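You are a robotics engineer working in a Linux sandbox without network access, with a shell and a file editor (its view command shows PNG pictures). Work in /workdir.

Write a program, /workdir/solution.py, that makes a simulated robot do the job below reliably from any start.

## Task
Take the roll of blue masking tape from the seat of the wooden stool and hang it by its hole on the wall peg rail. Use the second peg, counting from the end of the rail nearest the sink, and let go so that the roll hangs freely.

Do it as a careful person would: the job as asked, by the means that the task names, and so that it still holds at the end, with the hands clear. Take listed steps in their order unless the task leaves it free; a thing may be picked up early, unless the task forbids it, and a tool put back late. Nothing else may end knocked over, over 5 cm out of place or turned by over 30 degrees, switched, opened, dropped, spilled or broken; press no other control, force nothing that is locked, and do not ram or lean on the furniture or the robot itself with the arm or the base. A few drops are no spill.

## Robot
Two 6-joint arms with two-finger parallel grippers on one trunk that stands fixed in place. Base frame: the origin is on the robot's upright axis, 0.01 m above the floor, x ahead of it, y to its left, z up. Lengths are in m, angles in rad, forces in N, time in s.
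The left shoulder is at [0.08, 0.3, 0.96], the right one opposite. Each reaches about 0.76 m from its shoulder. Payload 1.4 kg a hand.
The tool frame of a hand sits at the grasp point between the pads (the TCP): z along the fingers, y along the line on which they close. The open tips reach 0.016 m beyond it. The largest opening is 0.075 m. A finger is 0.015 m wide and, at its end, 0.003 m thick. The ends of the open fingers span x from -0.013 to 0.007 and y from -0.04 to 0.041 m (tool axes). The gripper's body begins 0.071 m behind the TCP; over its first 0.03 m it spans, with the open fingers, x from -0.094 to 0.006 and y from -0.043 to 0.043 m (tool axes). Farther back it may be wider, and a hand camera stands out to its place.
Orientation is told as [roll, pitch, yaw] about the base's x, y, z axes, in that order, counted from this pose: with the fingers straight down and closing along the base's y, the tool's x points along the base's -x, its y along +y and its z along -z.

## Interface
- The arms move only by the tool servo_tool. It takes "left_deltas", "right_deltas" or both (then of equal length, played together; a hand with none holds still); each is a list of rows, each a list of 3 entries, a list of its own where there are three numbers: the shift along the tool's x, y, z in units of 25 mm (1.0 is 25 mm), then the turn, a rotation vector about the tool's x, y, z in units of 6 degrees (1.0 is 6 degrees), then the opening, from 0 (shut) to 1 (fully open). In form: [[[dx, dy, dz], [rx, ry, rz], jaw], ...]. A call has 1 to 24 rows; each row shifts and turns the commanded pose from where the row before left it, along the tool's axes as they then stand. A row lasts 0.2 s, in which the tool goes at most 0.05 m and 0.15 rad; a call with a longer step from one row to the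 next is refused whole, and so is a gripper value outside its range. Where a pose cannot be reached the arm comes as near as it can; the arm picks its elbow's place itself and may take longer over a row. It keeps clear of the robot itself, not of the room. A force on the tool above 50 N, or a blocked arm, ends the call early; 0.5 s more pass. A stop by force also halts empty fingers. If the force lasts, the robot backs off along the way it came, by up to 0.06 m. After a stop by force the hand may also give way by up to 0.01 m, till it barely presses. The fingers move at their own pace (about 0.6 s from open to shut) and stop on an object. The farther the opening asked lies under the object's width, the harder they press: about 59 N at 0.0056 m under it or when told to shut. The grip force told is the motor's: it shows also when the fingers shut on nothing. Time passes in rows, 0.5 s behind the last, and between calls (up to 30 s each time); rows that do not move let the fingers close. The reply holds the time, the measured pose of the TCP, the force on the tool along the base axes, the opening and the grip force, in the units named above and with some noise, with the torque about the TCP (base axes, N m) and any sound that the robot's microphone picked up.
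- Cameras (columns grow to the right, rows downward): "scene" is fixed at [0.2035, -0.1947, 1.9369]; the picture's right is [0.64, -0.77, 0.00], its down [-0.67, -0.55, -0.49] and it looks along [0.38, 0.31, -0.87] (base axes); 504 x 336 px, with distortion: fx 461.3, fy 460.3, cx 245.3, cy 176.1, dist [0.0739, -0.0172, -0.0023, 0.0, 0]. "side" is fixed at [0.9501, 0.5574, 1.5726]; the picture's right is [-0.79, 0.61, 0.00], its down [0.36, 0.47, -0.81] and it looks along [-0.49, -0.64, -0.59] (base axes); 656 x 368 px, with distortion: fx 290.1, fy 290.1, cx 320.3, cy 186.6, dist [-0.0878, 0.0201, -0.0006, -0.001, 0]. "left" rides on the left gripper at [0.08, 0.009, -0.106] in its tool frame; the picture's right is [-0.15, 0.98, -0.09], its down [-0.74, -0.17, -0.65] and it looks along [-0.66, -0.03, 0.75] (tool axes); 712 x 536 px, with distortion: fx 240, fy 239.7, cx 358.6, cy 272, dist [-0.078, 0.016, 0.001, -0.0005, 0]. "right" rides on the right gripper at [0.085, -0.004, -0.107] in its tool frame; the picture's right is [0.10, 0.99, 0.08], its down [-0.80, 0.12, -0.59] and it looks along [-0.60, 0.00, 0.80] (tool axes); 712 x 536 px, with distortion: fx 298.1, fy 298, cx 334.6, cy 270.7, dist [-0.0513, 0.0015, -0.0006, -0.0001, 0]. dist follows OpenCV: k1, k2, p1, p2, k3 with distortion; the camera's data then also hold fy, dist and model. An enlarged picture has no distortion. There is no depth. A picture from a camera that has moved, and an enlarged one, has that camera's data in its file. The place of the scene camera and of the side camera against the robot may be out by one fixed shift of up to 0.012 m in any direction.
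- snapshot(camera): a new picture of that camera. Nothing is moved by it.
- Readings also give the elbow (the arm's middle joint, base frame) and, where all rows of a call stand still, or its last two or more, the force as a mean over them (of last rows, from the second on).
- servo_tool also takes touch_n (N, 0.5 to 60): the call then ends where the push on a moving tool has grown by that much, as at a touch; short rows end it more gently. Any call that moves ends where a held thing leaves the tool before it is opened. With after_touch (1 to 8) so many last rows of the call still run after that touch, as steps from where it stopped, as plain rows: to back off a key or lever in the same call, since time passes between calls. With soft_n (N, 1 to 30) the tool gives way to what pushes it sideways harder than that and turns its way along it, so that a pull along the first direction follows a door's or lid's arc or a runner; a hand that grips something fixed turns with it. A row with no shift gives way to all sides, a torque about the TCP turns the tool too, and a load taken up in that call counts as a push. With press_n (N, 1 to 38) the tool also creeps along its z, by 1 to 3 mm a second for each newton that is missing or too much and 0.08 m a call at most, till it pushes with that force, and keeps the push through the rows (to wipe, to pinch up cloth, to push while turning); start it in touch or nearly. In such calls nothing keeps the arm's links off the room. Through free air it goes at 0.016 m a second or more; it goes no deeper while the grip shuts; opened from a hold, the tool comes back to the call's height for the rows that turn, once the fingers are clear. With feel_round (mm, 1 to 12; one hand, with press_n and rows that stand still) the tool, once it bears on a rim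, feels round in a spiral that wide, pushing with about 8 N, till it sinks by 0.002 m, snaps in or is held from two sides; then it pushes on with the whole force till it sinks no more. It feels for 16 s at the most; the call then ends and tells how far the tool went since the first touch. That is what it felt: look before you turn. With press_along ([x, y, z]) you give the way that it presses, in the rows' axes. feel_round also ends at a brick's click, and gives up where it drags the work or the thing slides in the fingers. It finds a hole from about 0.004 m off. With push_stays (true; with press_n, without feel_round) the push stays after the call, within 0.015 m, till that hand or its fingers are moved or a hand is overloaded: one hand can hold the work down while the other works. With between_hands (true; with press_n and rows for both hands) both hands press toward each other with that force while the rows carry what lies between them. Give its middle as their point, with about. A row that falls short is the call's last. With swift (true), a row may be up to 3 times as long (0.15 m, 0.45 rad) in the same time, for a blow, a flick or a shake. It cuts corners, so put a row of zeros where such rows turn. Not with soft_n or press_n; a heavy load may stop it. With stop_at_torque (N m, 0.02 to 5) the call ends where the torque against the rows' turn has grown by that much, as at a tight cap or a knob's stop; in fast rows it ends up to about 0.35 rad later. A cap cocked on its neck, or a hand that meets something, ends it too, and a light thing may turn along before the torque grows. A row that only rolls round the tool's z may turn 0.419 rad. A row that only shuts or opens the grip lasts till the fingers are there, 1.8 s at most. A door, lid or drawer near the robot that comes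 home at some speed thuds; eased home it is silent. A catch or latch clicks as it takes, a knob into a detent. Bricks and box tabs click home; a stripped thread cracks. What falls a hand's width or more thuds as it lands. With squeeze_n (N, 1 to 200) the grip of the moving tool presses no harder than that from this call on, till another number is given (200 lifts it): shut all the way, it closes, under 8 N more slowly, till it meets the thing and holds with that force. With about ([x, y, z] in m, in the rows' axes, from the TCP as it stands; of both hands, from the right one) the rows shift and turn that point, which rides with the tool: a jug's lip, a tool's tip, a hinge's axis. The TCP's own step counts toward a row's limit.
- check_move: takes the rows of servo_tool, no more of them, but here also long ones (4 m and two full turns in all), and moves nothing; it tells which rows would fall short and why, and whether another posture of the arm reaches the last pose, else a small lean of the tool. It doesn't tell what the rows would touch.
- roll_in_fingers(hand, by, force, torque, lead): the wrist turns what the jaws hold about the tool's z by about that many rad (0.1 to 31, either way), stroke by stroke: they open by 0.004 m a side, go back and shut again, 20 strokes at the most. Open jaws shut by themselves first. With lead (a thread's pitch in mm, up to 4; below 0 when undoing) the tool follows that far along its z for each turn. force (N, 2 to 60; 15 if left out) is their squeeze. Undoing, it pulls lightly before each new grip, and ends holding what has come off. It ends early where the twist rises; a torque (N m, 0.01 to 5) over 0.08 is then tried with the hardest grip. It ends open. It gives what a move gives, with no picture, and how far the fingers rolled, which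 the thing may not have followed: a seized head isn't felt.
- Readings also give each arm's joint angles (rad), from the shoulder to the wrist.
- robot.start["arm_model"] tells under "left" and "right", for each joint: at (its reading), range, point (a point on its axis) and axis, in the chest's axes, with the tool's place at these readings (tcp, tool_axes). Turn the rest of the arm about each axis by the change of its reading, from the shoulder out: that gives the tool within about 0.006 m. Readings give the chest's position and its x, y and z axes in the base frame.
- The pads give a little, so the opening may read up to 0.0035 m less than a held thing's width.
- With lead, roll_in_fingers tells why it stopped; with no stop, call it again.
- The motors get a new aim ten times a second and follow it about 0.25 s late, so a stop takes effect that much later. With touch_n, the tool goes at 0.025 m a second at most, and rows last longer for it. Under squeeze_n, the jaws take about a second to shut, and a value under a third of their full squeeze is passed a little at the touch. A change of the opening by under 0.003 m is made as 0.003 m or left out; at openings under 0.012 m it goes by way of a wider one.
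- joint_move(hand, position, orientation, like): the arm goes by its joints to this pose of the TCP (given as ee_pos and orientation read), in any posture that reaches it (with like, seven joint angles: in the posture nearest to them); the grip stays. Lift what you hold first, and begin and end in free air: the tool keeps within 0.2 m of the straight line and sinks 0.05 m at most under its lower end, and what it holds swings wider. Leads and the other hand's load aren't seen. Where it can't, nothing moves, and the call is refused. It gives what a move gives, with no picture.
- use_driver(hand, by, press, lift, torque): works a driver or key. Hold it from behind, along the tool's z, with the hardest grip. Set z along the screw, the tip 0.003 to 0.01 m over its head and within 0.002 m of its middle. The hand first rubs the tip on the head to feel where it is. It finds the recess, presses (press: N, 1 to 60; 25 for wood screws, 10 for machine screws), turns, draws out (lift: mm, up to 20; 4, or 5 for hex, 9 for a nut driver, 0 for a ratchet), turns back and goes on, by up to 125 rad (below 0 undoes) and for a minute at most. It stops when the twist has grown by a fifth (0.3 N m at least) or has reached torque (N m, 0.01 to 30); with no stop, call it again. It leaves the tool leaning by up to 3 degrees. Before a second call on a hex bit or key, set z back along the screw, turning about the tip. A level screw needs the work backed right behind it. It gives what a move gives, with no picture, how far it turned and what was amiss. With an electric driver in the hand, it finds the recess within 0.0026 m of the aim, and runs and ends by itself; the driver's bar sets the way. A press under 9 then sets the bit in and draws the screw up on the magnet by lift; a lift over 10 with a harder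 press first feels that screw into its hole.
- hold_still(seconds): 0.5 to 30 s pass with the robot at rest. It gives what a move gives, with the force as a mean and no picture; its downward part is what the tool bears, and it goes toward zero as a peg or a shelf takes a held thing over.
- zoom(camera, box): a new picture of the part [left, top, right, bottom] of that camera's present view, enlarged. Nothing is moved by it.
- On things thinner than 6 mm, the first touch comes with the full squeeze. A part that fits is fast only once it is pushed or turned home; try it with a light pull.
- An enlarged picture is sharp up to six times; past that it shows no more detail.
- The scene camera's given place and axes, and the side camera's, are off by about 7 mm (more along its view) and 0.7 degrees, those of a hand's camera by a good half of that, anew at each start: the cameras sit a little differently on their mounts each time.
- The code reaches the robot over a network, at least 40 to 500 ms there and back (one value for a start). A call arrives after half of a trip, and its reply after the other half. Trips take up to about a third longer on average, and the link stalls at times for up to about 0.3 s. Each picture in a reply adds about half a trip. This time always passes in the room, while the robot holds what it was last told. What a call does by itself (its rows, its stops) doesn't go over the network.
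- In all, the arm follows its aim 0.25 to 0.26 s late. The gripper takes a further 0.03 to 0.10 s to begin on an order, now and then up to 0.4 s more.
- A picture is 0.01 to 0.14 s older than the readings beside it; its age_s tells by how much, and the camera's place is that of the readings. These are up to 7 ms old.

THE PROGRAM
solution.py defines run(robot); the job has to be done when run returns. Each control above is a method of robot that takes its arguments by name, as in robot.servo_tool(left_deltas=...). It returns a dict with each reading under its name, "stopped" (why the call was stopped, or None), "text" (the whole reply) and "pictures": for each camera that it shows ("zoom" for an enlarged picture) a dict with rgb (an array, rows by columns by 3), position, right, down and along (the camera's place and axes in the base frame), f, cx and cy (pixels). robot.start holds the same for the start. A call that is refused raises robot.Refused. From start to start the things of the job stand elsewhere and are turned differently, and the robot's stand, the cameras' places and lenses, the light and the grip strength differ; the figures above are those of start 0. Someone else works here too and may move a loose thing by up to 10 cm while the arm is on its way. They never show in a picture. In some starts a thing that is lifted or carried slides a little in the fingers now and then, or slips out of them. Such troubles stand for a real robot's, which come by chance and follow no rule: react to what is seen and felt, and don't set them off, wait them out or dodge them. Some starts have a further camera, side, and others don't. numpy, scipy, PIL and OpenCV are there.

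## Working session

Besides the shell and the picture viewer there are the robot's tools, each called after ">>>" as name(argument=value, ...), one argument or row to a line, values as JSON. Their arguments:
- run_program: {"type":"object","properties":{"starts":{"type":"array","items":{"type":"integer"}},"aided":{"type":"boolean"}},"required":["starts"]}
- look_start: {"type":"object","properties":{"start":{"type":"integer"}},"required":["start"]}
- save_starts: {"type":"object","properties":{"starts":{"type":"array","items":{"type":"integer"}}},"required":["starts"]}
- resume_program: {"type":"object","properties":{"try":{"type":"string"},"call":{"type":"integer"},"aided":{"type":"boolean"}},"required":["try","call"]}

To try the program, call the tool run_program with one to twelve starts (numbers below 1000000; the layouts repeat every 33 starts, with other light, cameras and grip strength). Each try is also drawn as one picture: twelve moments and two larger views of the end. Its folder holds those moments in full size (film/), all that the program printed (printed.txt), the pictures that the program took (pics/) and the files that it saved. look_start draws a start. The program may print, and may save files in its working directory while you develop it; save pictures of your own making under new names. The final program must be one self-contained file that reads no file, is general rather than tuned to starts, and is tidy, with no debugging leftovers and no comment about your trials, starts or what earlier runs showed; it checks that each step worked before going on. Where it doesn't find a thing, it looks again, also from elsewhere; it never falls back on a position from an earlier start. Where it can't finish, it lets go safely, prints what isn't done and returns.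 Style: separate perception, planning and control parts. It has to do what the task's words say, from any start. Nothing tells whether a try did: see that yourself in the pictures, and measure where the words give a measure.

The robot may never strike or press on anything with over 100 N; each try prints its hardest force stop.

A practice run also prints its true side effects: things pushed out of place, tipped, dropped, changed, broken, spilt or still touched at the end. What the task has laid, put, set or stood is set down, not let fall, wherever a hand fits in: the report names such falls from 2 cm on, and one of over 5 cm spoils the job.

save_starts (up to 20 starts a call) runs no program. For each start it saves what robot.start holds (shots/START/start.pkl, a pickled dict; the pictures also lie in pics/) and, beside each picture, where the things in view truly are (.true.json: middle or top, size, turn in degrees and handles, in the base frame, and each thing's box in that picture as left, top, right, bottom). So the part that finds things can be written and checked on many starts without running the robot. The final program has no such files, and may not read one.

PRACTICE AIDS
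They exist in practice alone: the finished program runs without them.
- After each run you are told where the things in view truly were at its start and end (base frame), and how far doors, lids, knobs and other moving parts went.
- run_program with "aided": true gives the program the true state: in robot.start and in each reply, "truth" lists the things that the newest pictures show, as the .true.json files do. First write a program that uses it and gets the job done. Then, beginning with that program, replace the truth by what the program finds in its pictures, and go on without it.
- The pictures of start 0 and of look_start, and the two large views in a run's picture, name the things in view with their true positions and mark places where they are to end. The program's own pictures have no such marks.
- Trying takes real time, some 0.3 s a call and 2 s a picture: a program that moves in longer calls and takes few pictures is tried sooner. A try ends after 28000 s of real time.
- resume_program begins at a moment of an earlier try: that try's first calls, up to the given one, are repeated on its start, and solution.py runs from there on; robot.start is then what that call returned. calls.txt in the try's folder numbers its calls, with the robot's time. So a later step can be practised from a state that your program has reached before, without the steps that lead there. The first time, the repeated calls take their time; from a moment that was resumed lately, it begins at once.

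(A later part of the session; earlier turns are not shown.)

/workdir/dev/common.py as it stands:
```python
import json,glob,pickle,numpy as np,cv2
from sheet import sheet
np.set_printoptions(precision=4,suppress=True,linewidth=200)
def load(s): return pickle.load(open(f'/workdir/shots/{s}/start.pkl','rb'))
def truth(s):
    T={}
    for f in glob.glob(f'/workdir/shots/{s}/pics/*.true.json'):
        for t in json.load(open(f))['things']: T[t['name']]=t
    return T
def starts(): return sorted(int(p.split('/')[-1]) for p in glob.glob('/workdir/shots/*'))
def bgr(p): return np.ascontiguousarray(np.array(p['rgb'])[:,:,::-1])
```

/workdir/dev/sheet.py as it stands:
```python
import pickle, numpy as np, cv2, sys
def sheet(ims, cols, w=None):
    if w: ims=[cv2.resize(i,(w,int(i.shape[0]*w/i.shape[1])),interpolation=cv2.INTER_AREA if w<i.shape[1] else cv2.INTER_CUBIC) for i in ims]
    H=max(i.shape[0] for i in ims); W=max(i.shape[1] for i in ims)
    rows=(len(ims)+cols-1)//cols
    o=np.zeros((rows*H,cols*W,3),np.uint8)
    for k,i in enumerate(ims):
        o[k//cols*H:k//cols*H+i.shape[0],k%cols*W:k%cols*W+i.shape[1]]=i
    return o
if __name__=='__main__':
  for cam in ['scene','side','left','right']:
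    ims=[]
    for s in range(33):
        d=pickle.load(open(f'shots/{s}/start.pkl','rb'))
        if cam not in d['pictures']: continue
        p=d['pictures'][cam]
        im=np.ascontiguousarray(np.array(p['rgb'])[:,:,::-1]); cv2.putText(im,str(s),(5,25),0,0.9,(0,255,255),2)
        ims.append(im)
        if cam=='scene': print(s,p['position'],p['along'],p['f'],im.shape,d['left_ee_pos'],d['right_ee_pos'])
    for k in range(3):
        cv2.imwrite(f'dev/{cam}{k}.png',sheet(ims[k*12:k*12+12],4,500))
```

```bash
cd /workdir/dev; python3 -c "
from common import *
for s in [0,33,66,99,7,40,73,31,64,97,24,57,90,22,55,88,11,44,32,65]:
    T=truth(s); d=load(s); p=d['pictures']['scene']
    a=T.get('masking tape',{}); b=T.get('second peg rail hook',{})
    print(s,a.get('centre'),a.get('size'),'peg',b.get('top'),b.get('yaw'),p['position'],p['f'],'side' in d['pictures'],d['right_joint angles'],d['right_orientation'])
"

```

```text
0 [0.564, 0.21, 0.709] [0.107, 0.107, 0.024] peg [0.638, -0.069, 1.246] -134.0 [ 0.2035 -0.1947  1.9369] 461.3 True [-0.005, 0.141, 0.0, 2.066, 0.941, 1.578, -0.005] [-0.007, 0.007, 0.0]
33 [0.564, 0.21, 0.709] [0.107, 0.107, 0.024] peg [0.638, -0.069, 1.246] -134.0 [0.2495 0.1782 1.9553] 427.3 True [-0.005, 0.141, 0.0, 2.066, 0.941, 1.578, -0.005] [-0.007, 0.007, 0.0]
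66 [0.564, 0.21, 0.709] [0.107, 0.107, 0.024] peg [0.638, -0.069, 1.246] -134.0 [ 0.1049 -0.0231  1.9301] 444.2 True [-0.005, 0.141, 0.0, 2.066, 0.941, 1.578, -0.005] [-0.007, 0.007, 0.0]
99 [0.564, 0.21, 0.709] [0.107, 0.107, 0.024] peg [0.638, -0.069, 1.246] -134.0 [0.3908 0.3368 1.9263] 452.2 True [-0.005, 0.141, 0.0, 2.066, 0.941, 1.578, -0.005] [-0.007, 0.007, 0.0]
7 [0.471, 0.508, 0.809] [0.12, 0.12, 0.027] peg [0.625, 0.387, 1.41] -90.0 [0.2872 0.333  2.2394] 447.7 True [0.003, 0.468, 0.0, 1.628, 1.038, 1.58, -0.005] [-0.009, -0.007, 0.009]
40 [0.471, 0.508, 0.809] [0.12, 0.12, 0.027] peg [0.625, 0.387, 1.41] -90.0 [0.3212 0.1602 2.2557] 447.7 True [0.003, 0.468, 0.0, 1.628, 1.038, 1.58, -0.005] [-0.009, -0.007, 0.009]
73 [0.471, 0.508, 0.809] [0.12, 0.12, 0.027] peg [0.625, 0.387, 1.41] -90.0 [0.3631 0.3155 2.2481] 447.7 True [0.003, 0.468, 0.0, 1.628, 1.038, 1.58, -0.005] [-0.009, -0.007, 0.009]
31 [0.2, -0.688, 0.81] [0.12, 0.12, 0.027] peg [0.004, -0.708, 1.413] 131.0 [ 0.103  -0.0433  2.2885] 280.6 True [0.003, 0.468, 0.0, 1.632, 1.049, 1.574, -0.005] [-0.003, 0.007, 0.009]
64 [0.2, -0.688, 0.81] [0.12, 0.12, 0.027] peg [0.004, -0.708, 1.413] 131.0 [ 0.5539 -0.5648  2.2427] 436.6 True [0.003, 0.468, 0.0, 1.632, 1.049, 1.574, -0.005] [-0.004, 0.007, 0.009]
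97 [0.2, -0.688, 0.81] [0.12, 0.12, 0.027] peg [0.004, -0.708, 1.413] 131.0 [ 0.0312 -0.4896  2.2795] 361.7 True [0.003, 0.468, 0.0, 1.632, 1.049, 1.574, -0.005] [-0.004, 0.007, 0.009]
24 [0.582, -0.223, 0.809] [0.121, 0.121, 0.027] peg [0.542, -0.529, 1.415] -179.0 [ 0.3169 -0.1055  2.1718] 372.8 True [0.005, 0.468, 0.0, 1.63, 1.042, 1.571, -0.003] [0.0, -0.004, 0.009]
57 [0.582, -0.224, 0.809] [0.121, 0.121, 0.027] peg [0.542, -0.529, 1.415] -179.0 [ 0.13   -0.1236  2.1178] 428.6 True [0.005, 0.468, 0.0, 1.63, 1.042, 1.571, -0.003] [0.0, -0.004, 0.009]
90 [0.582, -0.223, 0.809] [0.121, 0.121, 0.027] peg [0.542, -0.529, 1.415] -179.0 [ 0.1947 -0.0742  2.14  ] 389.6 True [0.005, 0.468, 0.0, 1.63, 1.042, 1.571, -0.003] [0.0, -0.004, 0.009]
22 [0.545, -0.237, 0.815] [0.121, 0.121, 0.027] peg [0.661, -0.528, 1.419] -141.0 [ 0.5869 -0.063   2.2092] 447.7 True [0.005, 0.468, 0.0, 1.628, 1.042, 1.566, -0.005] [0.006, -0.004, 0.01]
55 [0.545, -0.237, 0.815] [0.121, 0.121, 0.027] peg [0.661, -0.528, 1.419] -141.0 [ 0.2863 -0.1518  2.1921] 456.7 True [0.005, 0.468, 0.0, 1.628, 1.042, 1.566, -0.005] [0.005, -0.004, 0.01]
88 [0.545, -0.237, 0.815] [0.121, 0.121, 0.027] peg [0.661, -0.528, 1.419] -141.0 [ 0.405  -0.1966  2.21  ] 421.2 True [0.005, 0.468, 0.0, 1.628, 1.042, 1.566, -0.005] [0.005, -0.003, 0.01]
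11 [0.496, 0.109, 0.709] [0.104, 0.104, 0.023] peg [0.608, -0.023, 1.231] -135.0 [0.3067 0.0429 1.9224] 456.7 True [0.18, -0.173, 0.0, 1.293, 1.511, 1.518, 0.187] [0.154, -0.49, -0.033]
44 [0.496, 0.109, 0.709] [0.104, 0.104, 0.023] peg [0.608, -0.023, 1.231] -135.0 [0.3223 0.0402 1.9243] 452.2 True [0.182, -0.176, 0.0, 1.29, 1.529, 1.515, 0.194] [0.159, -0.478, -0.037]
32 [0.473, 0.231, 0.793] [0.119, 0.119, 0.026] peg [0.584, -0.049, 1.388] -141.0 [ 0.3902 -0.1127  2.0758] 443.3 True [0.126, -0.644, 0.0, 1.852, 0.935, 1.478, 0.178] [0.353, -0.959, -0.186]
65 [0.473, 0.231, 0.793] [0.119, 0.119, 0.026] peg [0.584, -0.049, 1.388] -141.0 [0.0972 0.0129 2.0421] 431.2 True [0.126, -0.644, 0.0, 1.852, 0.935, 1.478, 0.178] [0.352, -0.958, -0.186]
```

```bash
cd /workdir; cat > solution.py <<'E'
import numpy as np, cv2, pickle, time
def proj(p,X):
    d=np.asarray(X)-p['position']; v=np.array([d@p['right'],d@p['down'],d@p['along']])
    K=np.array([[p['f'],0,p['cx']],[0,p.get('fy',p['f']),p['cy']],[0,0,1.]])
    return cv2.projectPoints(v[None],np.zeros(3),np.zeros(3),K,np.array(p.get('dist',np.zeros(5)),float))[0].ravel(), v[2]
def run(robot):
    s=robot.start; print(s['truth']); out={'start':s}
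    T={t['name']:t for t in s['truth']}
    for cam in ['scene','side']:
        p=s['pictures'][cam]; H,W=p['rgb'].shape[:2]
        for nm,X,r in [('peg',T['second peg rail hook']['top'],0.11),('rail',T['second peg rail hook']['top'],0.3),('tape',T['masking tape']['centre'],0.1)]:
            u,z=proj(p,X); h=r*p['f']/z
            box=[max(0,int(u[0]-h)),max(0,int(u[1]-h)),min(W,int(u[0]+h)),min(H,int(u[1]+h))]
            try:
                r=robot.zoom(camera=cam,box=box)
            except robot.Refused as e:
                print('refused',e); continue
            z=r['pictures']['zoom']; print(cam,nm,box,z['rgb'].shape,{k:v for k,v in z.items() if k!='rgb'},r['text'][:200],list(r))
            out[cam+nm]=z
    r=robot.servo_tool(left_deltas=[[[0,0,-1],[0,0,0],0.5]]*4); print(r['text'],list(r['pictures']))
    r=robot.check_move(left_deltas=[[[0,0,-1],[0,0,0],0.5],[[0,0,-20],[0,0,0],0.5]]); print(r)
    r=robot.snapshot(camera='left'); print(r['text'],list(r)); out['left']=r['pictures']['left']
    r=robot.hold_still(seconds=0.5); print(r['text'],list(r))
    for cam in ['scene','side']:
        p=s['pictures'][cam]; H,W=p['rgb'].shape[:2]
        u,z=proj(p,np.array(r['left_ee_pos'])+[0,0,0.08]); h=0.17*p['f']/z
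        box=[max(0,int(u[0]-h)),max(0,int(u[1]-h)),min(W,int(u[0]+h)),min(H,int(u[1]+h))]
        out[cam+'hand']=robot.zoom(camera=cam,box=box)['pictures']['zoom']
    out['last']=r
    pickle.dump(out,open('probe.pkl','wb'))
E
```

```text
(no output)
```

>>> run_program(
  starts=[0,4],
  aided=true,
)

```text
start 0: the program ran to its end; ended at 4 s after 12 calls; force stops 0; side effects: none; picture: runs/004_start0/film.png
truly, at the start (base frame, m): masking tape middle [0.564, 0.21, 0.709], turned 33.0 degrees; second peg rail hook top [0.638, -0.069, 1.246], turned -134.0 degrees; bar stool middle [0.549, 0.125, 0.342], turned 139.0 degrees
truly, at the end (base frame, m): masking tape middle [0.564, 0.21, 0.709], turned 33.0 degrees; second peg rail hook top [0.638, -0.069, 1.246], turned -134.0 degrees
ngles: [-0.005, 0.436, 0.0, 1.295, 1.421, 1.578, -0.005]
left_elbow: [0.1918, 0.301, 1.199]
right_ee_pos: [0.3041, -0.3029, 0.8841]
right_orientation: [-0.007, 0.007, 0.0]
right_contact_force: [0.2, 0.0, 0.6]
right_ft_torque: [0.0, -0.03, -0.02]
right_gripper_width: 0.075
right_grip_force: 0.1
right_joint angles: [-0.005, 0.141, 0.0, 2.068, 0.941, 1.578, -0.005]
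right_elbow: [0.1168, -0.3, 1.2211]
left joints allow a turn about the tool's z of: [2.094, -2.094]
chest position: [0.0001, 0.0001, 0.9599]
chest axes: [[1.0, 0.0, 0.0], [0.0, 1.0, 0.0], [0.0, 0.0, 1.0]] []
{'stopped': None, 'text': 'left hand would fall short: row 2 (row 2: joint 4 at its end (1 is at the shoulder); short by 0.5 m and 0.0 rad; no clear posture reaches the last pose from here)', 'left hand would fall short': 'row 2 (row 2: joint 4 at its end (1 is at the shoulder); short by 0.5 m and 0.0 rad; no clear posture reaches the last pose from here)', 'truth': [{'name': 'masking tape', 'centre': [0.564, 0.21, 0.709], 'size': [0.107, 0.107, 0.024], 'yaw': 33.0, 'tilt': 0, 'foot_top_z': [0.697, 0.721]}, {'name': 'second peg rail hook', 'top': [0.638, -0.069, 1.246], 'size': [0.008, 0.014], 'yaw': -134.0}], 'pictures': {}}
taken ['stopped', 'text', 'taken', 'truth', 'pictures']
time_s: 3.6
left_ee_pos: [0.3963, 0.3032, 0.9798]
left_orientation: [0.007, 0.011, 0.0]
left_contact_force: [-0.7, 0.1, -1.7]
left_mean force: [0.19, 0.16, -1.57]
left_ft_torque: [-0.02, -0.02, -0.07]
left_gripper_width: 0.0379
left_grip_force: 0.1
left_joint angles: [-0.005, 0.436, 0.0, 1.293, 1.422, 1.578, -0.005]
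left_elbow: [0.1918, 0.301, 1.199]
right_ee_pos: [0.3041, -0.3029, 0.8841]
right_orientation: [-0.007, 0.007, 0.0]
right_contact_force: [0.0, 0.0, 0.8]
right_mean force: [-0.25, 0.0, 0.17]
right_ft_torque: [0.01, -0.02, -0.02]
right_gripper_width: 0.075
right_grip_force: 0.1
right_joint angles: [-0.005, 0.141, 0.0, 2.068, 0.941, 1.578, -0.005]
right_elbow: [0.1168, -0.3, 1.2211]
chest position: [0.0001, 0.0001, 0.9599]
chest axes: [[1.0, 0.0, 0.0], [0.0, 1.0, 0.0], [0.0, 0.0, 1.0]] ['stopped', 'text', 'time_s', 'left_ee_pos', 'left_orientation', 'left_contact_force', 'left_mean force', 'left_ft_torque', 'left_gripper_width', 'left_grip_force', 'left_joint angles', 'left_elbow', 'right_ee_pos', 'right_orientation', 'right_contact_force', 'right_mean force', 'right_ft_torque', 'right_gripper_width', 'right_grip_force', 'right_joint angles', 'right_elbow', 'chest position', 'chest axes', 'truth', 'pictures']

start 4: the program ran to its end; ended at 9 s after 12 calls; force stops 0; side effects: none; picture: runs/004_start4/film.png
truly, at the start (base frame, m): masking tape middle [0.45, 0.126, 0.736], turned -87.0 degrees; second peg rail hook top [0.578, -0.069, 1.283], turned -136.0 degrees; bar stool middle [0.49, 0.118, 0.363], turned 136.0 degrees
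truly, at the end (base frame, m): masking tape middle [0.45, 0.126, 0.736], turned -87.0 degrees; second peg rail hook top [0.578, -0.069, 1.283], turned -136.0 degrees; storage jar lid middle [0.819, 0.452, 0.982], turned 166.0 degrees
.003, -0.003, 0.0]
right_contact_force: [0.9, -0.6, 0.7]
right_ft_torque: [0.01, -0.03, 0.0]
right_gripper_width: 0.0749
right_grip_force: 0.1
right_joint angles: [0.188, 0.133, 0.0, 2.072, 0.934, 1.574, 0.19]
right_elbow: [0.114, -0.2901, 1.222]
left joints allow a turn about the tool's z of: [2.094, -2.094]
chest position: [-0.0002, 0.0001, 0.9599]
chest axes: [[1.0, 0.0, 0.0], [0.0, 1.0, 0.0], [0.0, 0.0, 1.0]] []
{'stopped': None, 'text': 'left hand would fall short: row 2 (row 2: joint 4 at its end (1 is at the shoulder); short by 0.502 m and 0.0 rad; no clear posture reaches the last pose from here)', 'left hand would fall short': 'row 2 (row 2: joint 4 at its end (1 is at the shoulder); short by 0.502 m and 0.0 rad; no clear posture reaches the last pose from here)', 'truth': [{'name': 'masking tape', 'centre': [0.45, 0.126, 0.736], 'size': [0.109, 0.109, 0.024], 'yaw': -87.0, 'tilt': 0, 'foot_top_z': [0.724, 0.748]}, {'name': 'second peg rail hook', 'top': [0.578, -0.069, 1.283], 'size': [0.008, 0.015], 'yaw': -136.0}, {'name': 'storage jar lid', 'centre': [0.819, 0.452, 0.982], 'size': [0.071, 0.071, 0.017], 'yaw': 166.0, 'tilt': 0, 'foot_top_z': [0.974, 0.991]}], 'pictures': {}}
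taken ['stopped', 'text', 'taken', 'truth', 'pictures']
time_s: 7.5
left_ee_pos: [0.3978, 0.2998, 0.9804]
left_orientation: [0.007, 0.009, -0.011]
left_contact_force: [-1.7, 1.0, -3.1]
left_mean force: [-2.14, 0.06, -2.03]
left_ft_torque: [0.0, -0.02, 0.0]
left_gripper_width: 0.038
left_grip_force: 0.0
left_joint angles: [0.005, 0.442, 0.0, 1.285, 1.426, 1.578, -0.005]
left_elbow: [0.193, 0.2989, 1.199]
right_ee_pos: [0.2995, -0.2463, 0.8842]
right_orientation: [-0.003, -0.003, 0.0]
right_contact_force: [0.0, 0.0, -0.5]
right_mean force: [0.18, -0.08, -0.06]
right_ft_torque: [0.02, -0.02, 0.0]
right_gripper_width: 0.0749
right_grip_force: 0.0
right_joint angles: [0.188, 0.133, 0.0, 2.072, 0.934, 1.574, 0.19]
right_elbow: [0.114, -0.2901, 1.222]
chest position: [-0.0002, 0.0001, 0.9599]
chest axes: [[1.0, 0.0, 0.0], [0.0, 1.0, 0.0], [0.0, 0.0, 1.0]] ['stopped', 'text', 'time_s', 'left_ee_pos', 'left_orientation', 'left_contact_force', 'left_mean force', 'left_ft_torque', 'left_gripper_width', 'left_grip_force', 'left_joint angles', 'left_elbow', 'right_ee_pos', 'right_orientation', 'right_contact_force', 'right_mean force', 'right_ft_torque', 'right_gripper_width', 'right_grip_force', 'right_joint angles', 'right_elbow', 'chest position', 'chest axes', 'truth', 'pictures']
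```

```bash
cd /workdir; ls -R runs/004_start0 | head -60; head -c 3500 runs/004_start0/printed.txt; cat runs/004_start0/calls.txt | cut -c1-150; cd dev; python3 -c "
from common import *
ims=[]
for s in [0,4]:
    d=pickle.load(open(f'../runs/004_start{s}/probe.pkl','rb'))
    ims+=[bgr(d[k]) for k in ['scenepeg','sidepeg','scenetape','sidehand']]
cv2.imwrite('a.png',sheet(ims,4,450))
"
```

```text
runs/004_start0:
calls.txt
film
film.png
pics
printed.txt
probe.pkl
solution.py

runs/004_start0/film:
00_0s.png
01_0s.png
02_0s.png
03_0s.png
04_0s.png
05_0s.png
06_4s.png
07_4s.png
08_4s.png
09_4s.png
10_4s.png
11_4s.png

runs/004_start0/pics:
000_left.json
000_left.png
000_right.json
000_right.png
000_scene.json
000_scene.png
000_side.json
000_side.png
001_zoom.json
001_zoom.png
002_zoom.json
002_zoom.png
003_zoom.json
003_zoom.png
004_zoom.json
004_zoom.png
005_zoom.json
005_zoom.png
006_zoom.json
006_zoom.png
009_left.json
009_left.png
011_zoom.json
011_zoom.png
012_zoom.json
012_zoom.png
[{'name': 'masking tape', 'centre': [0.564, 0.21, 0.709], 'size': [0.107, 0.107, 0.024], 'yaw': 33.0, 'tilt': 0, 'foot_top_z': [0.697, 0.721]}, {'name': 'second peg rail hook', 'top': [0.638, -0.069, 1.246], 'size': [0.008, 0.014], 'yaw': -134.0}, {'name': 'bar stool', 'centre': [0.549, 0.125, 0.342], 'size': [0.361, 0.361, 0.709], 'yaw': 139.0, 'tilt': 0, 'foot_top_z': [-0.012, 0.697]}]
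scene peg [285, 99, 411, 225] (332, 504, 3) {'position': array([ 0.2035, -0.1947,  1.9369]), 'right': array([ 0.6356, -0.772 ,  0.    ]), 'down': array([-0.6734, -0.5544, -0.489 ]), 'along': array([ 0.3775,  0.3108, -0.8723]), 'f': 1215.3, 'cx': -16.4, 'cy': 202.7, 'age_s': 0.027} 2.63 times; it has an f, cx and cy of its own ['stopped', 'text', '2.63 times; it has an f, cx and cy of its own', 'truth', 'pictures']
scene rail [176, 0, 504, 333] (332, 504, 3) {'position': array([ 0.2035, -0.1947,  1.9369]), 'right': array([ 0.6356, -0.772 ,  0.    ]), 'down': array([-0.6734, -0.5544, -0.489 ]), 'along': array([ 0.3775,  0.3108, -0.8723]), 'f': 463.7, 'cx': 237.2, 'cy': 174.8, 'age_s': 0.023} 1.01 times; it has an f, cx and cy of its own ['stopped', 'text', '1.01 times; it has an f, cx and cy of its own', 'truth', 'pictures']
scene tape [181, 187, 251, 256] (332, 504, 3) {'position': array([ 0.2035, -0.1947,  1.9369]), 'right': array([ 0.6356, -0.772 ,  0.    ]), 'down': array([-0.6734, -0.5544, -0.489 ]), 'along': array([ 0.3775,  0.3108, -0.8723]), 'f': 2215.0, 'cx': 392.4, 'cy': -52.5, 'age_s': 0.029} 4.80 times; it has an f, cx and cy of its own ['stopped', 'text', '4.80 times; it has an f, cx and cy of its own', 'truth', 'pictures']
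side peg [226, 90, 311, 175] (373, 656, 3) {'position': array([0.9501, 0.5574, 1.5726]), 'right': array([-0.7938,  0.6082,  0.    ]), 'down': array([ 0.3574,  0.4665, -0.8091]), 'along': array([-0.4921, -0.6423, -0.5876]), 'f': 1248.4, 'cx': 554.2, 'cy': 423.0, 'age_s': 0.037} 4.30 times; it has an f, cx and cy of its own ['stopped', 'text', '4.30 times; it has an f, cx and cy of its own', 'truth', 'pictures']
side rail [152, 16, 385, 249] (373, 656, 3) {'position': array([0.9501, 0.5574, 1.5726]), 'right': array([-0.7938,  0.6082,  0.    ]), 'down': array([ 0.3574,  0.4665, -0.8091]), 'along': array([-0.4921, -0.6423, -0.5876]), 'f': 442.5, 'cx': 412.1, 'cy': 274.5, 'age_s': 0.019} 1.53 times; it has an f, cx and cy of its own ['stopped', 'text', '1.53 times; it has an f, cx and cy of its own', 'truth', 'pictures']
side tape [318, 278, 381, 341] (373, 656, 3) {'position': array([0.9501, 0.5574, 1.5726]), 'right': array([-0.7938,  0.6082,  0.    ]), 'down': array([ 0.3574,  0.4665, -0.8091]), 'along': array([-0.4921, -0.6423, -0.5876]), 'f': 1620.1, 'cx': 159.6, 'cy': -515.3, 'age_s': 0.025} 5.58 times; it has an f, cx and cy of its own ['stopped', 'text', '5.58 times; it has an f, cx and cy of its own', 'truth', 'pictures']
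time_s: 2.2
left_ee_pos: [0.3962, 0.3032, 0.9793]
left_orientation: [0.007, 0.012, 0.0]
left_contact_force: [-2.9, -0.3, -2.8]
left_ft_torque: [0.03, -0.08, 0.0]
left_gripper_width: 0.0379
left_grip_force: 0.0
left_joint angles: [-0.005, 0.436, 0.0, 1.295, 1.421, 1.578, -0.005]
left_elbow: [0.1918, 0.301, 1.199]
right_ee_pos: [0.3041, -0.3029, 0.8841]
right_orientation: [-0.007, 0.007, 0.0]
right_contact_force: [0.2, 0.0, 0.6]
right_ft_torque: [0.0, -0.03, -0.02]
right_gripper_width: 0.075
right_grip_force: 0.1
right_joint angles: [-0.005, 0.141, 0.0, 2.068, 0.941, 1.578, -0.005]
right_elbow: [0.1168, 1 0.1 s zoom
2 0.2 s zoom
3 0.4 s zoom
4 0.5 s zoom
5 0.7 s zoom
6 0.8 s zoom
7 2.2 s servo_tool
8 2.3 s check_move
9 2.4 s snapshot
10 3.6 s hold_still
11 3.7 s zoom
12 3.9 s zoom
```

View /workdir/dev/a.png

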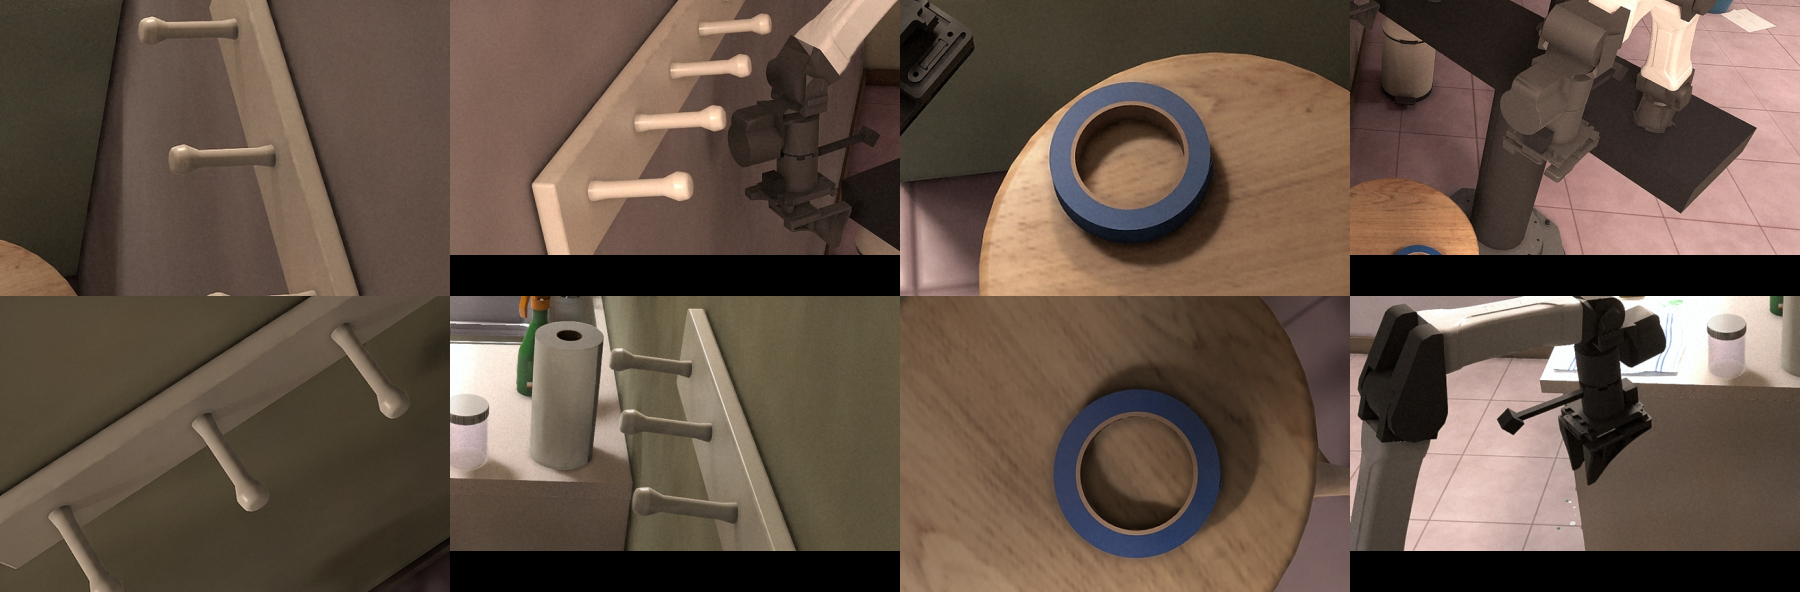

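```bash
cd /workdir/dev; cat > geo.py <<'E'
import numpy as np, cv2
UP=np.array([0,0,1.])
def unit(v): return v/np.linalg.norm(v,axis=-1,keepdims=True)
class View:
    def __init__(s,p):
        s.rgb=np.asarray(p['rgb']); s.pos=np.array(p['position'],float)
        s.axes=np.array([p['right'],p['down'],p['along']],float).T
        s.f=np.array([p['f'],p.get('fy',p['f'])]); s.c=np.array([p['cx'],p['cy']]); s.dist=np.array(p.get('dist',np.zeros(5)),float)
    def project(s,X):
        v=(np.asarray(X)-s.pos)@s.axes; x=v[...,0]/v[...,2]; y=v[...,1]/v[...,2]
        k1,k2,p1,p2,k3=s.dist; r=x*x+y*y; g=1+r*(k1+r*(k2+r*k3))
        return np.stack([x*g+2*p1*x*y+p2*(r+2*x*x),y*g+p1*(r+2*y*y)+2*p2*x*y],-1)*s.f+s.c
    def ray(s,u):
        u=np.asarray(u,float); K=np.array([[s.f[0],0,s.c[0]],[0,s.f[1],s.c[1]],[0,0,1]])
        n=cv2.undistortPoints(u.reshape(-1,1,2),K,s.dist).reshape(u.shape)
        return unit(np.concatenate([n,np.ones(u.shape[:-1]+(1,))],-1)@s.axes.T)
E
python3 -c "
from common import *; from geo import *
ims=[]
for s in [0,4]:
    d=pickle.load(open(f'../runs/004_start{s}/probe.pkl','rb')); T=truth(s)['second peg rail hook']
    a=np.radians(T['yaw']); u=np.array([np.cos(a),np.sin(a),0]); n=np.cross(u,UP)
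    for k in ['scenepeg','sidepeg']:
        v=View(d[k]); im=cv2.resize(bgr(d[k]),None,fx=1.5,fy=1.5,interpolation=cv2.INTER_CUBIC)
        for t in np.arange(-0.1,0.11,0.02):
            for j in (-1,0,1):
                q=(v.project(np.array(T['top'])+n*t+u*j*0.14)+.5)*1.5
                cv2.circle(im,tuple(q.astype(int)),2,(0,0,255) if abs(t)<1e-6 else (0,255,0),-1)
        ims.append(im)
cv2.imwrite('a.png',sheet(ims,2))
"
```

```text
(no output)
```

View /workdir/dev/a.png

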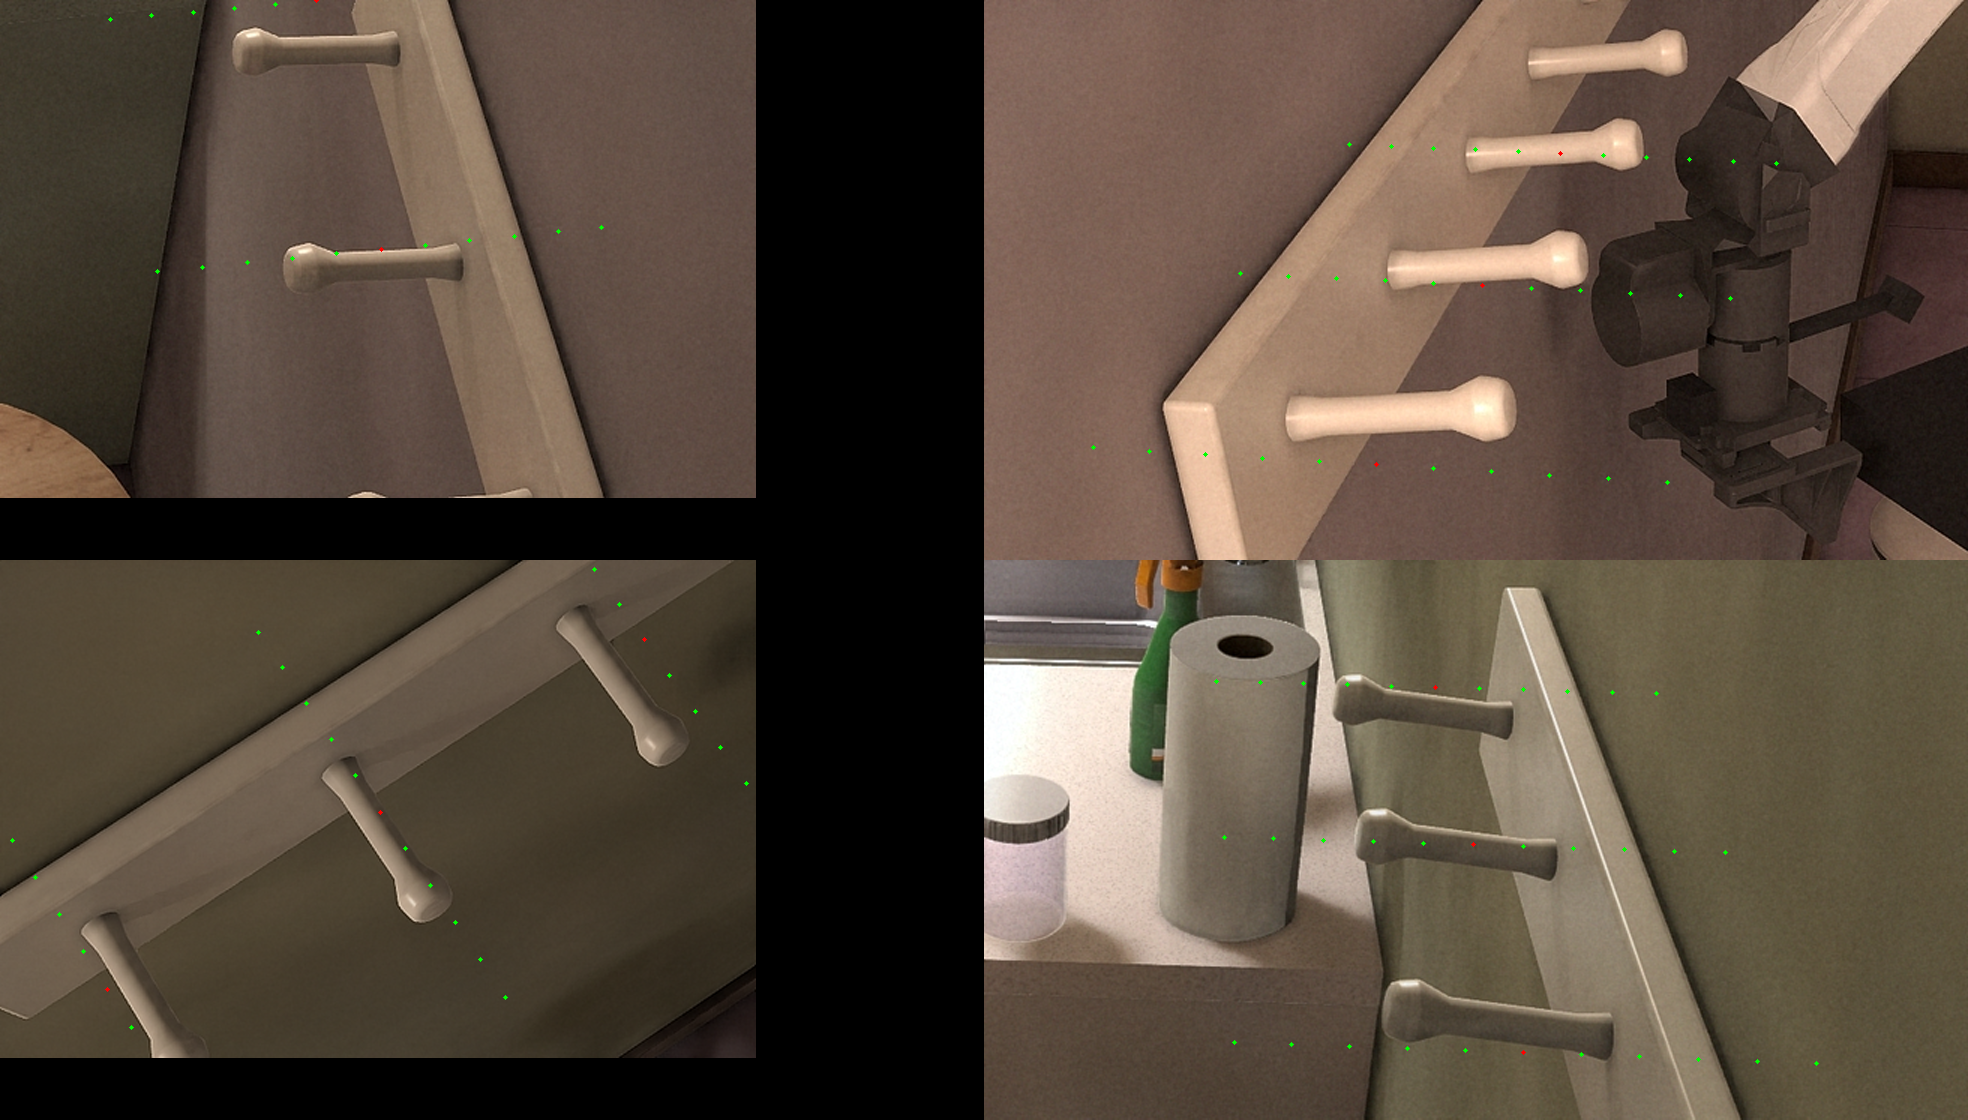

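```bash
cd /workdir/dev; cat > ba.py <<'E'
from common import *; from geo import *
from scipy.optimize import least_squares
from scipy.spatial.transform import Rotation as R
import copy
obs={(0,'scenepeg',0,0):{'k0':(255,51),'r0':(395,49),'k1':(305,268),'r1':(458,262),'bf':(353,10)},
(0,'sidepeg',984,0):{'k0':(1487,408),'r0':(1293,418),'k1':(1562,259),'r1':(1392,270),'k2':(1620,144),'r2':(1470,155),'k3':(1666,52),'r3':(1532,63),'tb':(1165,401),'tf':(1214,403)},
(4,'scenepeg',0,560):{'k1':(424,893),'r1':(340,770),'k2':(661,737),'r2':(572,617),'r0':(99,925),'bf':(27,1018)},
(4,'sidepeg',984,560):{'k0':(1355,699),'r0':(1508,720),'k1':(1378,836),'r1':(1552,860),'k2':(1410,1011),'r2':(1608,1037),'tf':(1507,590),'tb':(1541,589),'bf':(1480,748)}}
D={s:pickle.load(open(f'../runs/004_start{s}/probe.pkl','rb')) for s in (0,4)}; T={s:truth(s) for s in (0,4)}
def res(x):
    sp,L,tilt,th,ht,hb,oh,mid=x[:8]; out=[]
    for i,((s,k,ox,oy),pts) in enumerate(obs.items()):
        v=View(D[s][k]); e=x[8+6*i:14+6*i]; v.pos=v.pos+e[:3]; v.axes=R.from_rotvec(e[3:]).as_matrix()@v.axes
        out+=list(e[:3]/0.007)+list(e[3:]/0.008)
        t=T[s]['second peg rail hook']; sc=T[s]['bar stool']['size'][2]/0.743
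        a=np.radians(t['yaw']); u=np.array([np.cos(a),np.sin(a),0]); n=np.cross(u,UP); ax=n*np.cos(tilt)+UP*np.sin(tilt)
        root=np.array(t['top'])-ax*mid*sc
        for nm,q in pts.items():
            if nm[0]=='k': X=u*sp*(int(nm[1])-1)+ax*L
            elif nm[0]=='r': X=u*sp*(int(nm[1])-1)
            else: X=-u*(sp+oh)+(UP*ht if nm[0]=='t' else -UP*hb)-(n*th if nm[1]=='b' else 0)
            out+=list(((v.project(root+sc*X)+.5)*1.5-.5+[ox,oy]-q)/1.5)
    return np.array(out)
r=least_squares(res,np.r_[0.13,0.075,0.2,0.02,0.045,0.045,0.07,0.04,np.zeros(24)])
print(r.x[:8],r.cost); print(r.x[8:].reshape(4,6))
E
python3 ba.py; python3 -c "
from common import *; from geo import *
for s in range(33):
    T=truth(s); t=T['second peg rail hook']; tp=T['masking tape']; sc=(t['top'][2]-tp['centre'][2])/0.563
    a=np.radians(t['yaw']); u=np.array([np.cos(a),np.sin(a),0]); n=np.cross(u,UP); M=np.array([u,n,UP])
    f=lambda X:np.round(M@(np.array(X)-t['top'])/sc,3)
    print(s,round(sc,3),round(tp['size'][0]/sc,4),'tape',f(tp['centre']),'base',f([0,0,0]),'cam',f(load(s)['pictures']['scene']['position']),{k:f(v['centre']) for k,v in T.items() if 'centre' in v and k!='masking tape'})
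"
```

```text
[0.1264 0.0735 0.1182 0.0168 0.0395 0.0457 0.06   0.0332] 11.137880163099254
[[-0.0003  0.0033  0.0038  0.0047 -0.0024 -0.0001]
 [ 0.0021  0.003  -0.0034  0.0049 -0.0014 -0.0063]
 [ 0.0026 -0.0039 -0.0082 -0.0048 -0.0001 -0.0043]
 [-0.0055 -0.0014 -0.0027  0.0032 -0.0076 -0.0004]]
0 0.954 0.1122 tape [-0.157  0.259 -0.563] base [ 0.413  0.531 -1.306] cam [0.411 0.236 0.724] {'bar stool': array([-0.081,  0.208, -0.948])}
1 1.052 0.1122 tape [-0.102  0.25  -0.563] base [ 0.305  0.579 -1.32 ] cam [0.207 0.295 0.647] {}
2 1.025 0.1122 tape [-0.056  0.16  -0.563] base [ 0.387  0.445 -1.308] cam [0.23  0.203 0.692] {'bar stool': array([-0.07 ,  0.188, -0.947])}
3 1.021 0.1126 tape [-0.026  0.265 -0.563] base [ 0.368  0.478 -1.309] cam [0.262 0.419 0.642] {'bar stool': array([-0.065,  0.195, -0.947])}
4 0.972 0.1122 tape [-0.045  0.236 -0.563] base [ 0.379  0.464 -1.321] cam [0.005 0.26  0.703] {'bar stool': array([-0.069,  0.201, -0.947])}
5 0.934 0.1124 tape [-0.03   0.203 -0.563] base [ 0.472  0.564 -1.31 ] cam [0.325 0.559 0.714] {}
6 0.966 0.1128 tape [-0.14   0.17  -0.563] base [ 0.396  0.502 -1.315] cam [0.169 0.482 0.717] {'bar stool': array([-0.067,  0.208, -0.947])}
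7 1.067 0.1124 tape [-0.113  0.144 -0.563] base [ 0.363  0.585 -1.321] cam [0.051 0.316 0.777] {'bar stool': array([-0.079,  0.206, -0.947]), 'cotton rag': array([-0.645,  0.422, -0.403]), 'storage jar': array([-0.604,  0.251, -0.353])}
8 0.938 0.112 tape [-0.037  0.095 -0.563] base [ 0.452  0.496 -1.314] cam [0.344 0.307 0.766] {'bar stool': array([-0.061,  0.174, -0.947])}
9 0.959 0.1126 tape [-0.134  0.263 -0.563] base [ 0.388  0.487 -1.311] cam [0.174 0.429 0.7  ] {}
10 0.95 0.1126 tape [-0.106  0.188 -0.563] base [ 0.367  0.519 -1.315] cam [0.176 0.482 0.676] {}
11 0.927 0.1122 tape [-0.015  0.186 -0.563] base [ 0.446  0.481 -1.328] cam [0.18  0.28  0.746] {'bar stool': array([-0.072,  0.21 , -0.948])}
12 1.053 0.112 tape [-0.09   0.296 -0.563] base [ 0.368  0.487 -1.325] cam [0.318 0.355 0.623] {'bar stool': array([-0.077,  0.203, -0.948])}
13 0.963 0.1122 tape [ 0.002  0.268 -0.563] base [ 0.458  0.471 -1.319] cam [0.391 0.234 0.69 ] {'bar stool': array([-0.055,  0.22 , -0.946])}
14 0.918 0.1122 tape [-0.093  0.232 -0.563] base [ 0.378  0.516 -1.322] cam [0.318 0.347 0.727] {'cotton rag': array([-0.641,  0.429, -0.404])}
15 0.961 0.1124 tape [-0.152  0.212 -0.563] base [ 0.423  0.516 -1.311] cam [-0.3    0.256  0.674] {'bar stool': array([-0.076,  0.214, -0.948])}
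16 1.066 0.1126 tape [-0.112  0.218 -0.563] base [ 0.224  0.661 -1.316] cam [0.084 0.484 0.662] {'bar stool': array([-0.061,  0.212, -0.947])}
17 1.037 0.1118 tape [-0.135  0.204 -0.563] base [ 0.42   0.488 -1.307] cam [-0.123  0.153  0.702] {'bar stool': array([-0.06 ,  0.169, -0.947])}
18 0.94 0.1128 tape [-0.115  0.209 -0.563] base [ 0.437  0.519 -1.317] cam [-0.05   0.552  0.679] {}
19 0.952 0.1124 tape [-0.036  0.186 -0.563] base [ 0.355  0.525 -1.323] cam [0.224 0.395 0.683] {'bar stool': array([-0.071,  0.202, -0.946]), 'storage jar': array([-0.582,  0.221, -0.354]), 'storage jar lid': array([-0.582,  0.221, -0.309])}
20 0.927 0.1122 tape [ 0.006  0.196 -0.563] base [ 0.402  0.528 -1.323] cam [0.131 0.37  0.703] {}
21 1.036 0.112 tape [-0.16   0.197 -0.563] base [ 0.354  0.503 -1.316] cam [0.297 0.296 0.688] {'bar stool': array([-0.075,  0.206, -0.946])}
22 1.073 0.1128 tape [-0.087  0.279 -0.563] base [ 0.169  0.77  -1.323] cam [-0.219  0.38   0.737] {'bar stool': array([-0.068,  0.206, -0.948])}
23 1.069 0.1122 tape [-0.146  0.136 -0.563] base [ 0.152  0.671 -1.321] cam [0.011 0.36  0.684] {'bar stool': array([-0.085,  0.207, -0.947]), 'cotton rag': array([-0.647,  0.421, -0.403])}
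24 1.076 0.1124 tape [-0.042  0.284 -0.563] base [ 0.495  0.5   -1.315] cam [0.202 0.397 0.703] {'bar stool': array([-0.062,  0.195, -0.948])}
25 1.032 0.1124 tape [-0.071  0.17  -0.563] base [ 0.404  0.487 -1.323] cam [-0.113  0.328  0.667] {'bar stool': array([-0.068,  0.191, -0.947])}
26 1.034 0.1122 tape [-0.014  0.243 -0.563] base [ 0.383  0.528 -1.316] cam [0.254 0.216 0.664] {}
27 1.055 0.1128 tape [-0.024  0.163 -0.563] base [ 0.304  0.575 -1.318] cam [0.189 0.337 0.648] {'bar stool': array([-0.07 ,  0.205, -0.948])}
28 1.059 0.1124 tape [-0.023  0.201 -0.563] base [ 0.361  0.459 -1.314] cam [0.323 0.387 0.601] {'bar stool': array([-0.072,  0.184, -0.947])}
29 0.945 0.1122 tape [-0.114  0.158 -0.563] base [ 0.414  0.488 -1.326] cam [0.055 0.381 0.756] {'bar stool': array([-0.067,  0.219, -0.947])}
30 0.922 0.1128 tape [-0.101  0.28  -0.563] base [ 0.411  0.582 -1.307] cam [0.222 0.452 0.75 ] {}
31 1.071 0.112 tape [-0.106  0.15  -0.563] base [ 0.501  0.431 -1.319] cam [0.408 0.477 0.817] {}
32 1.057 0.1126 tape [-0.085  0.272 -0.563] base [ 0.4    0.384 -1.313] cam [0.18  0.069 0.651] {'bar stool': array([-0.07 ,  0.207, -0.947])}
```

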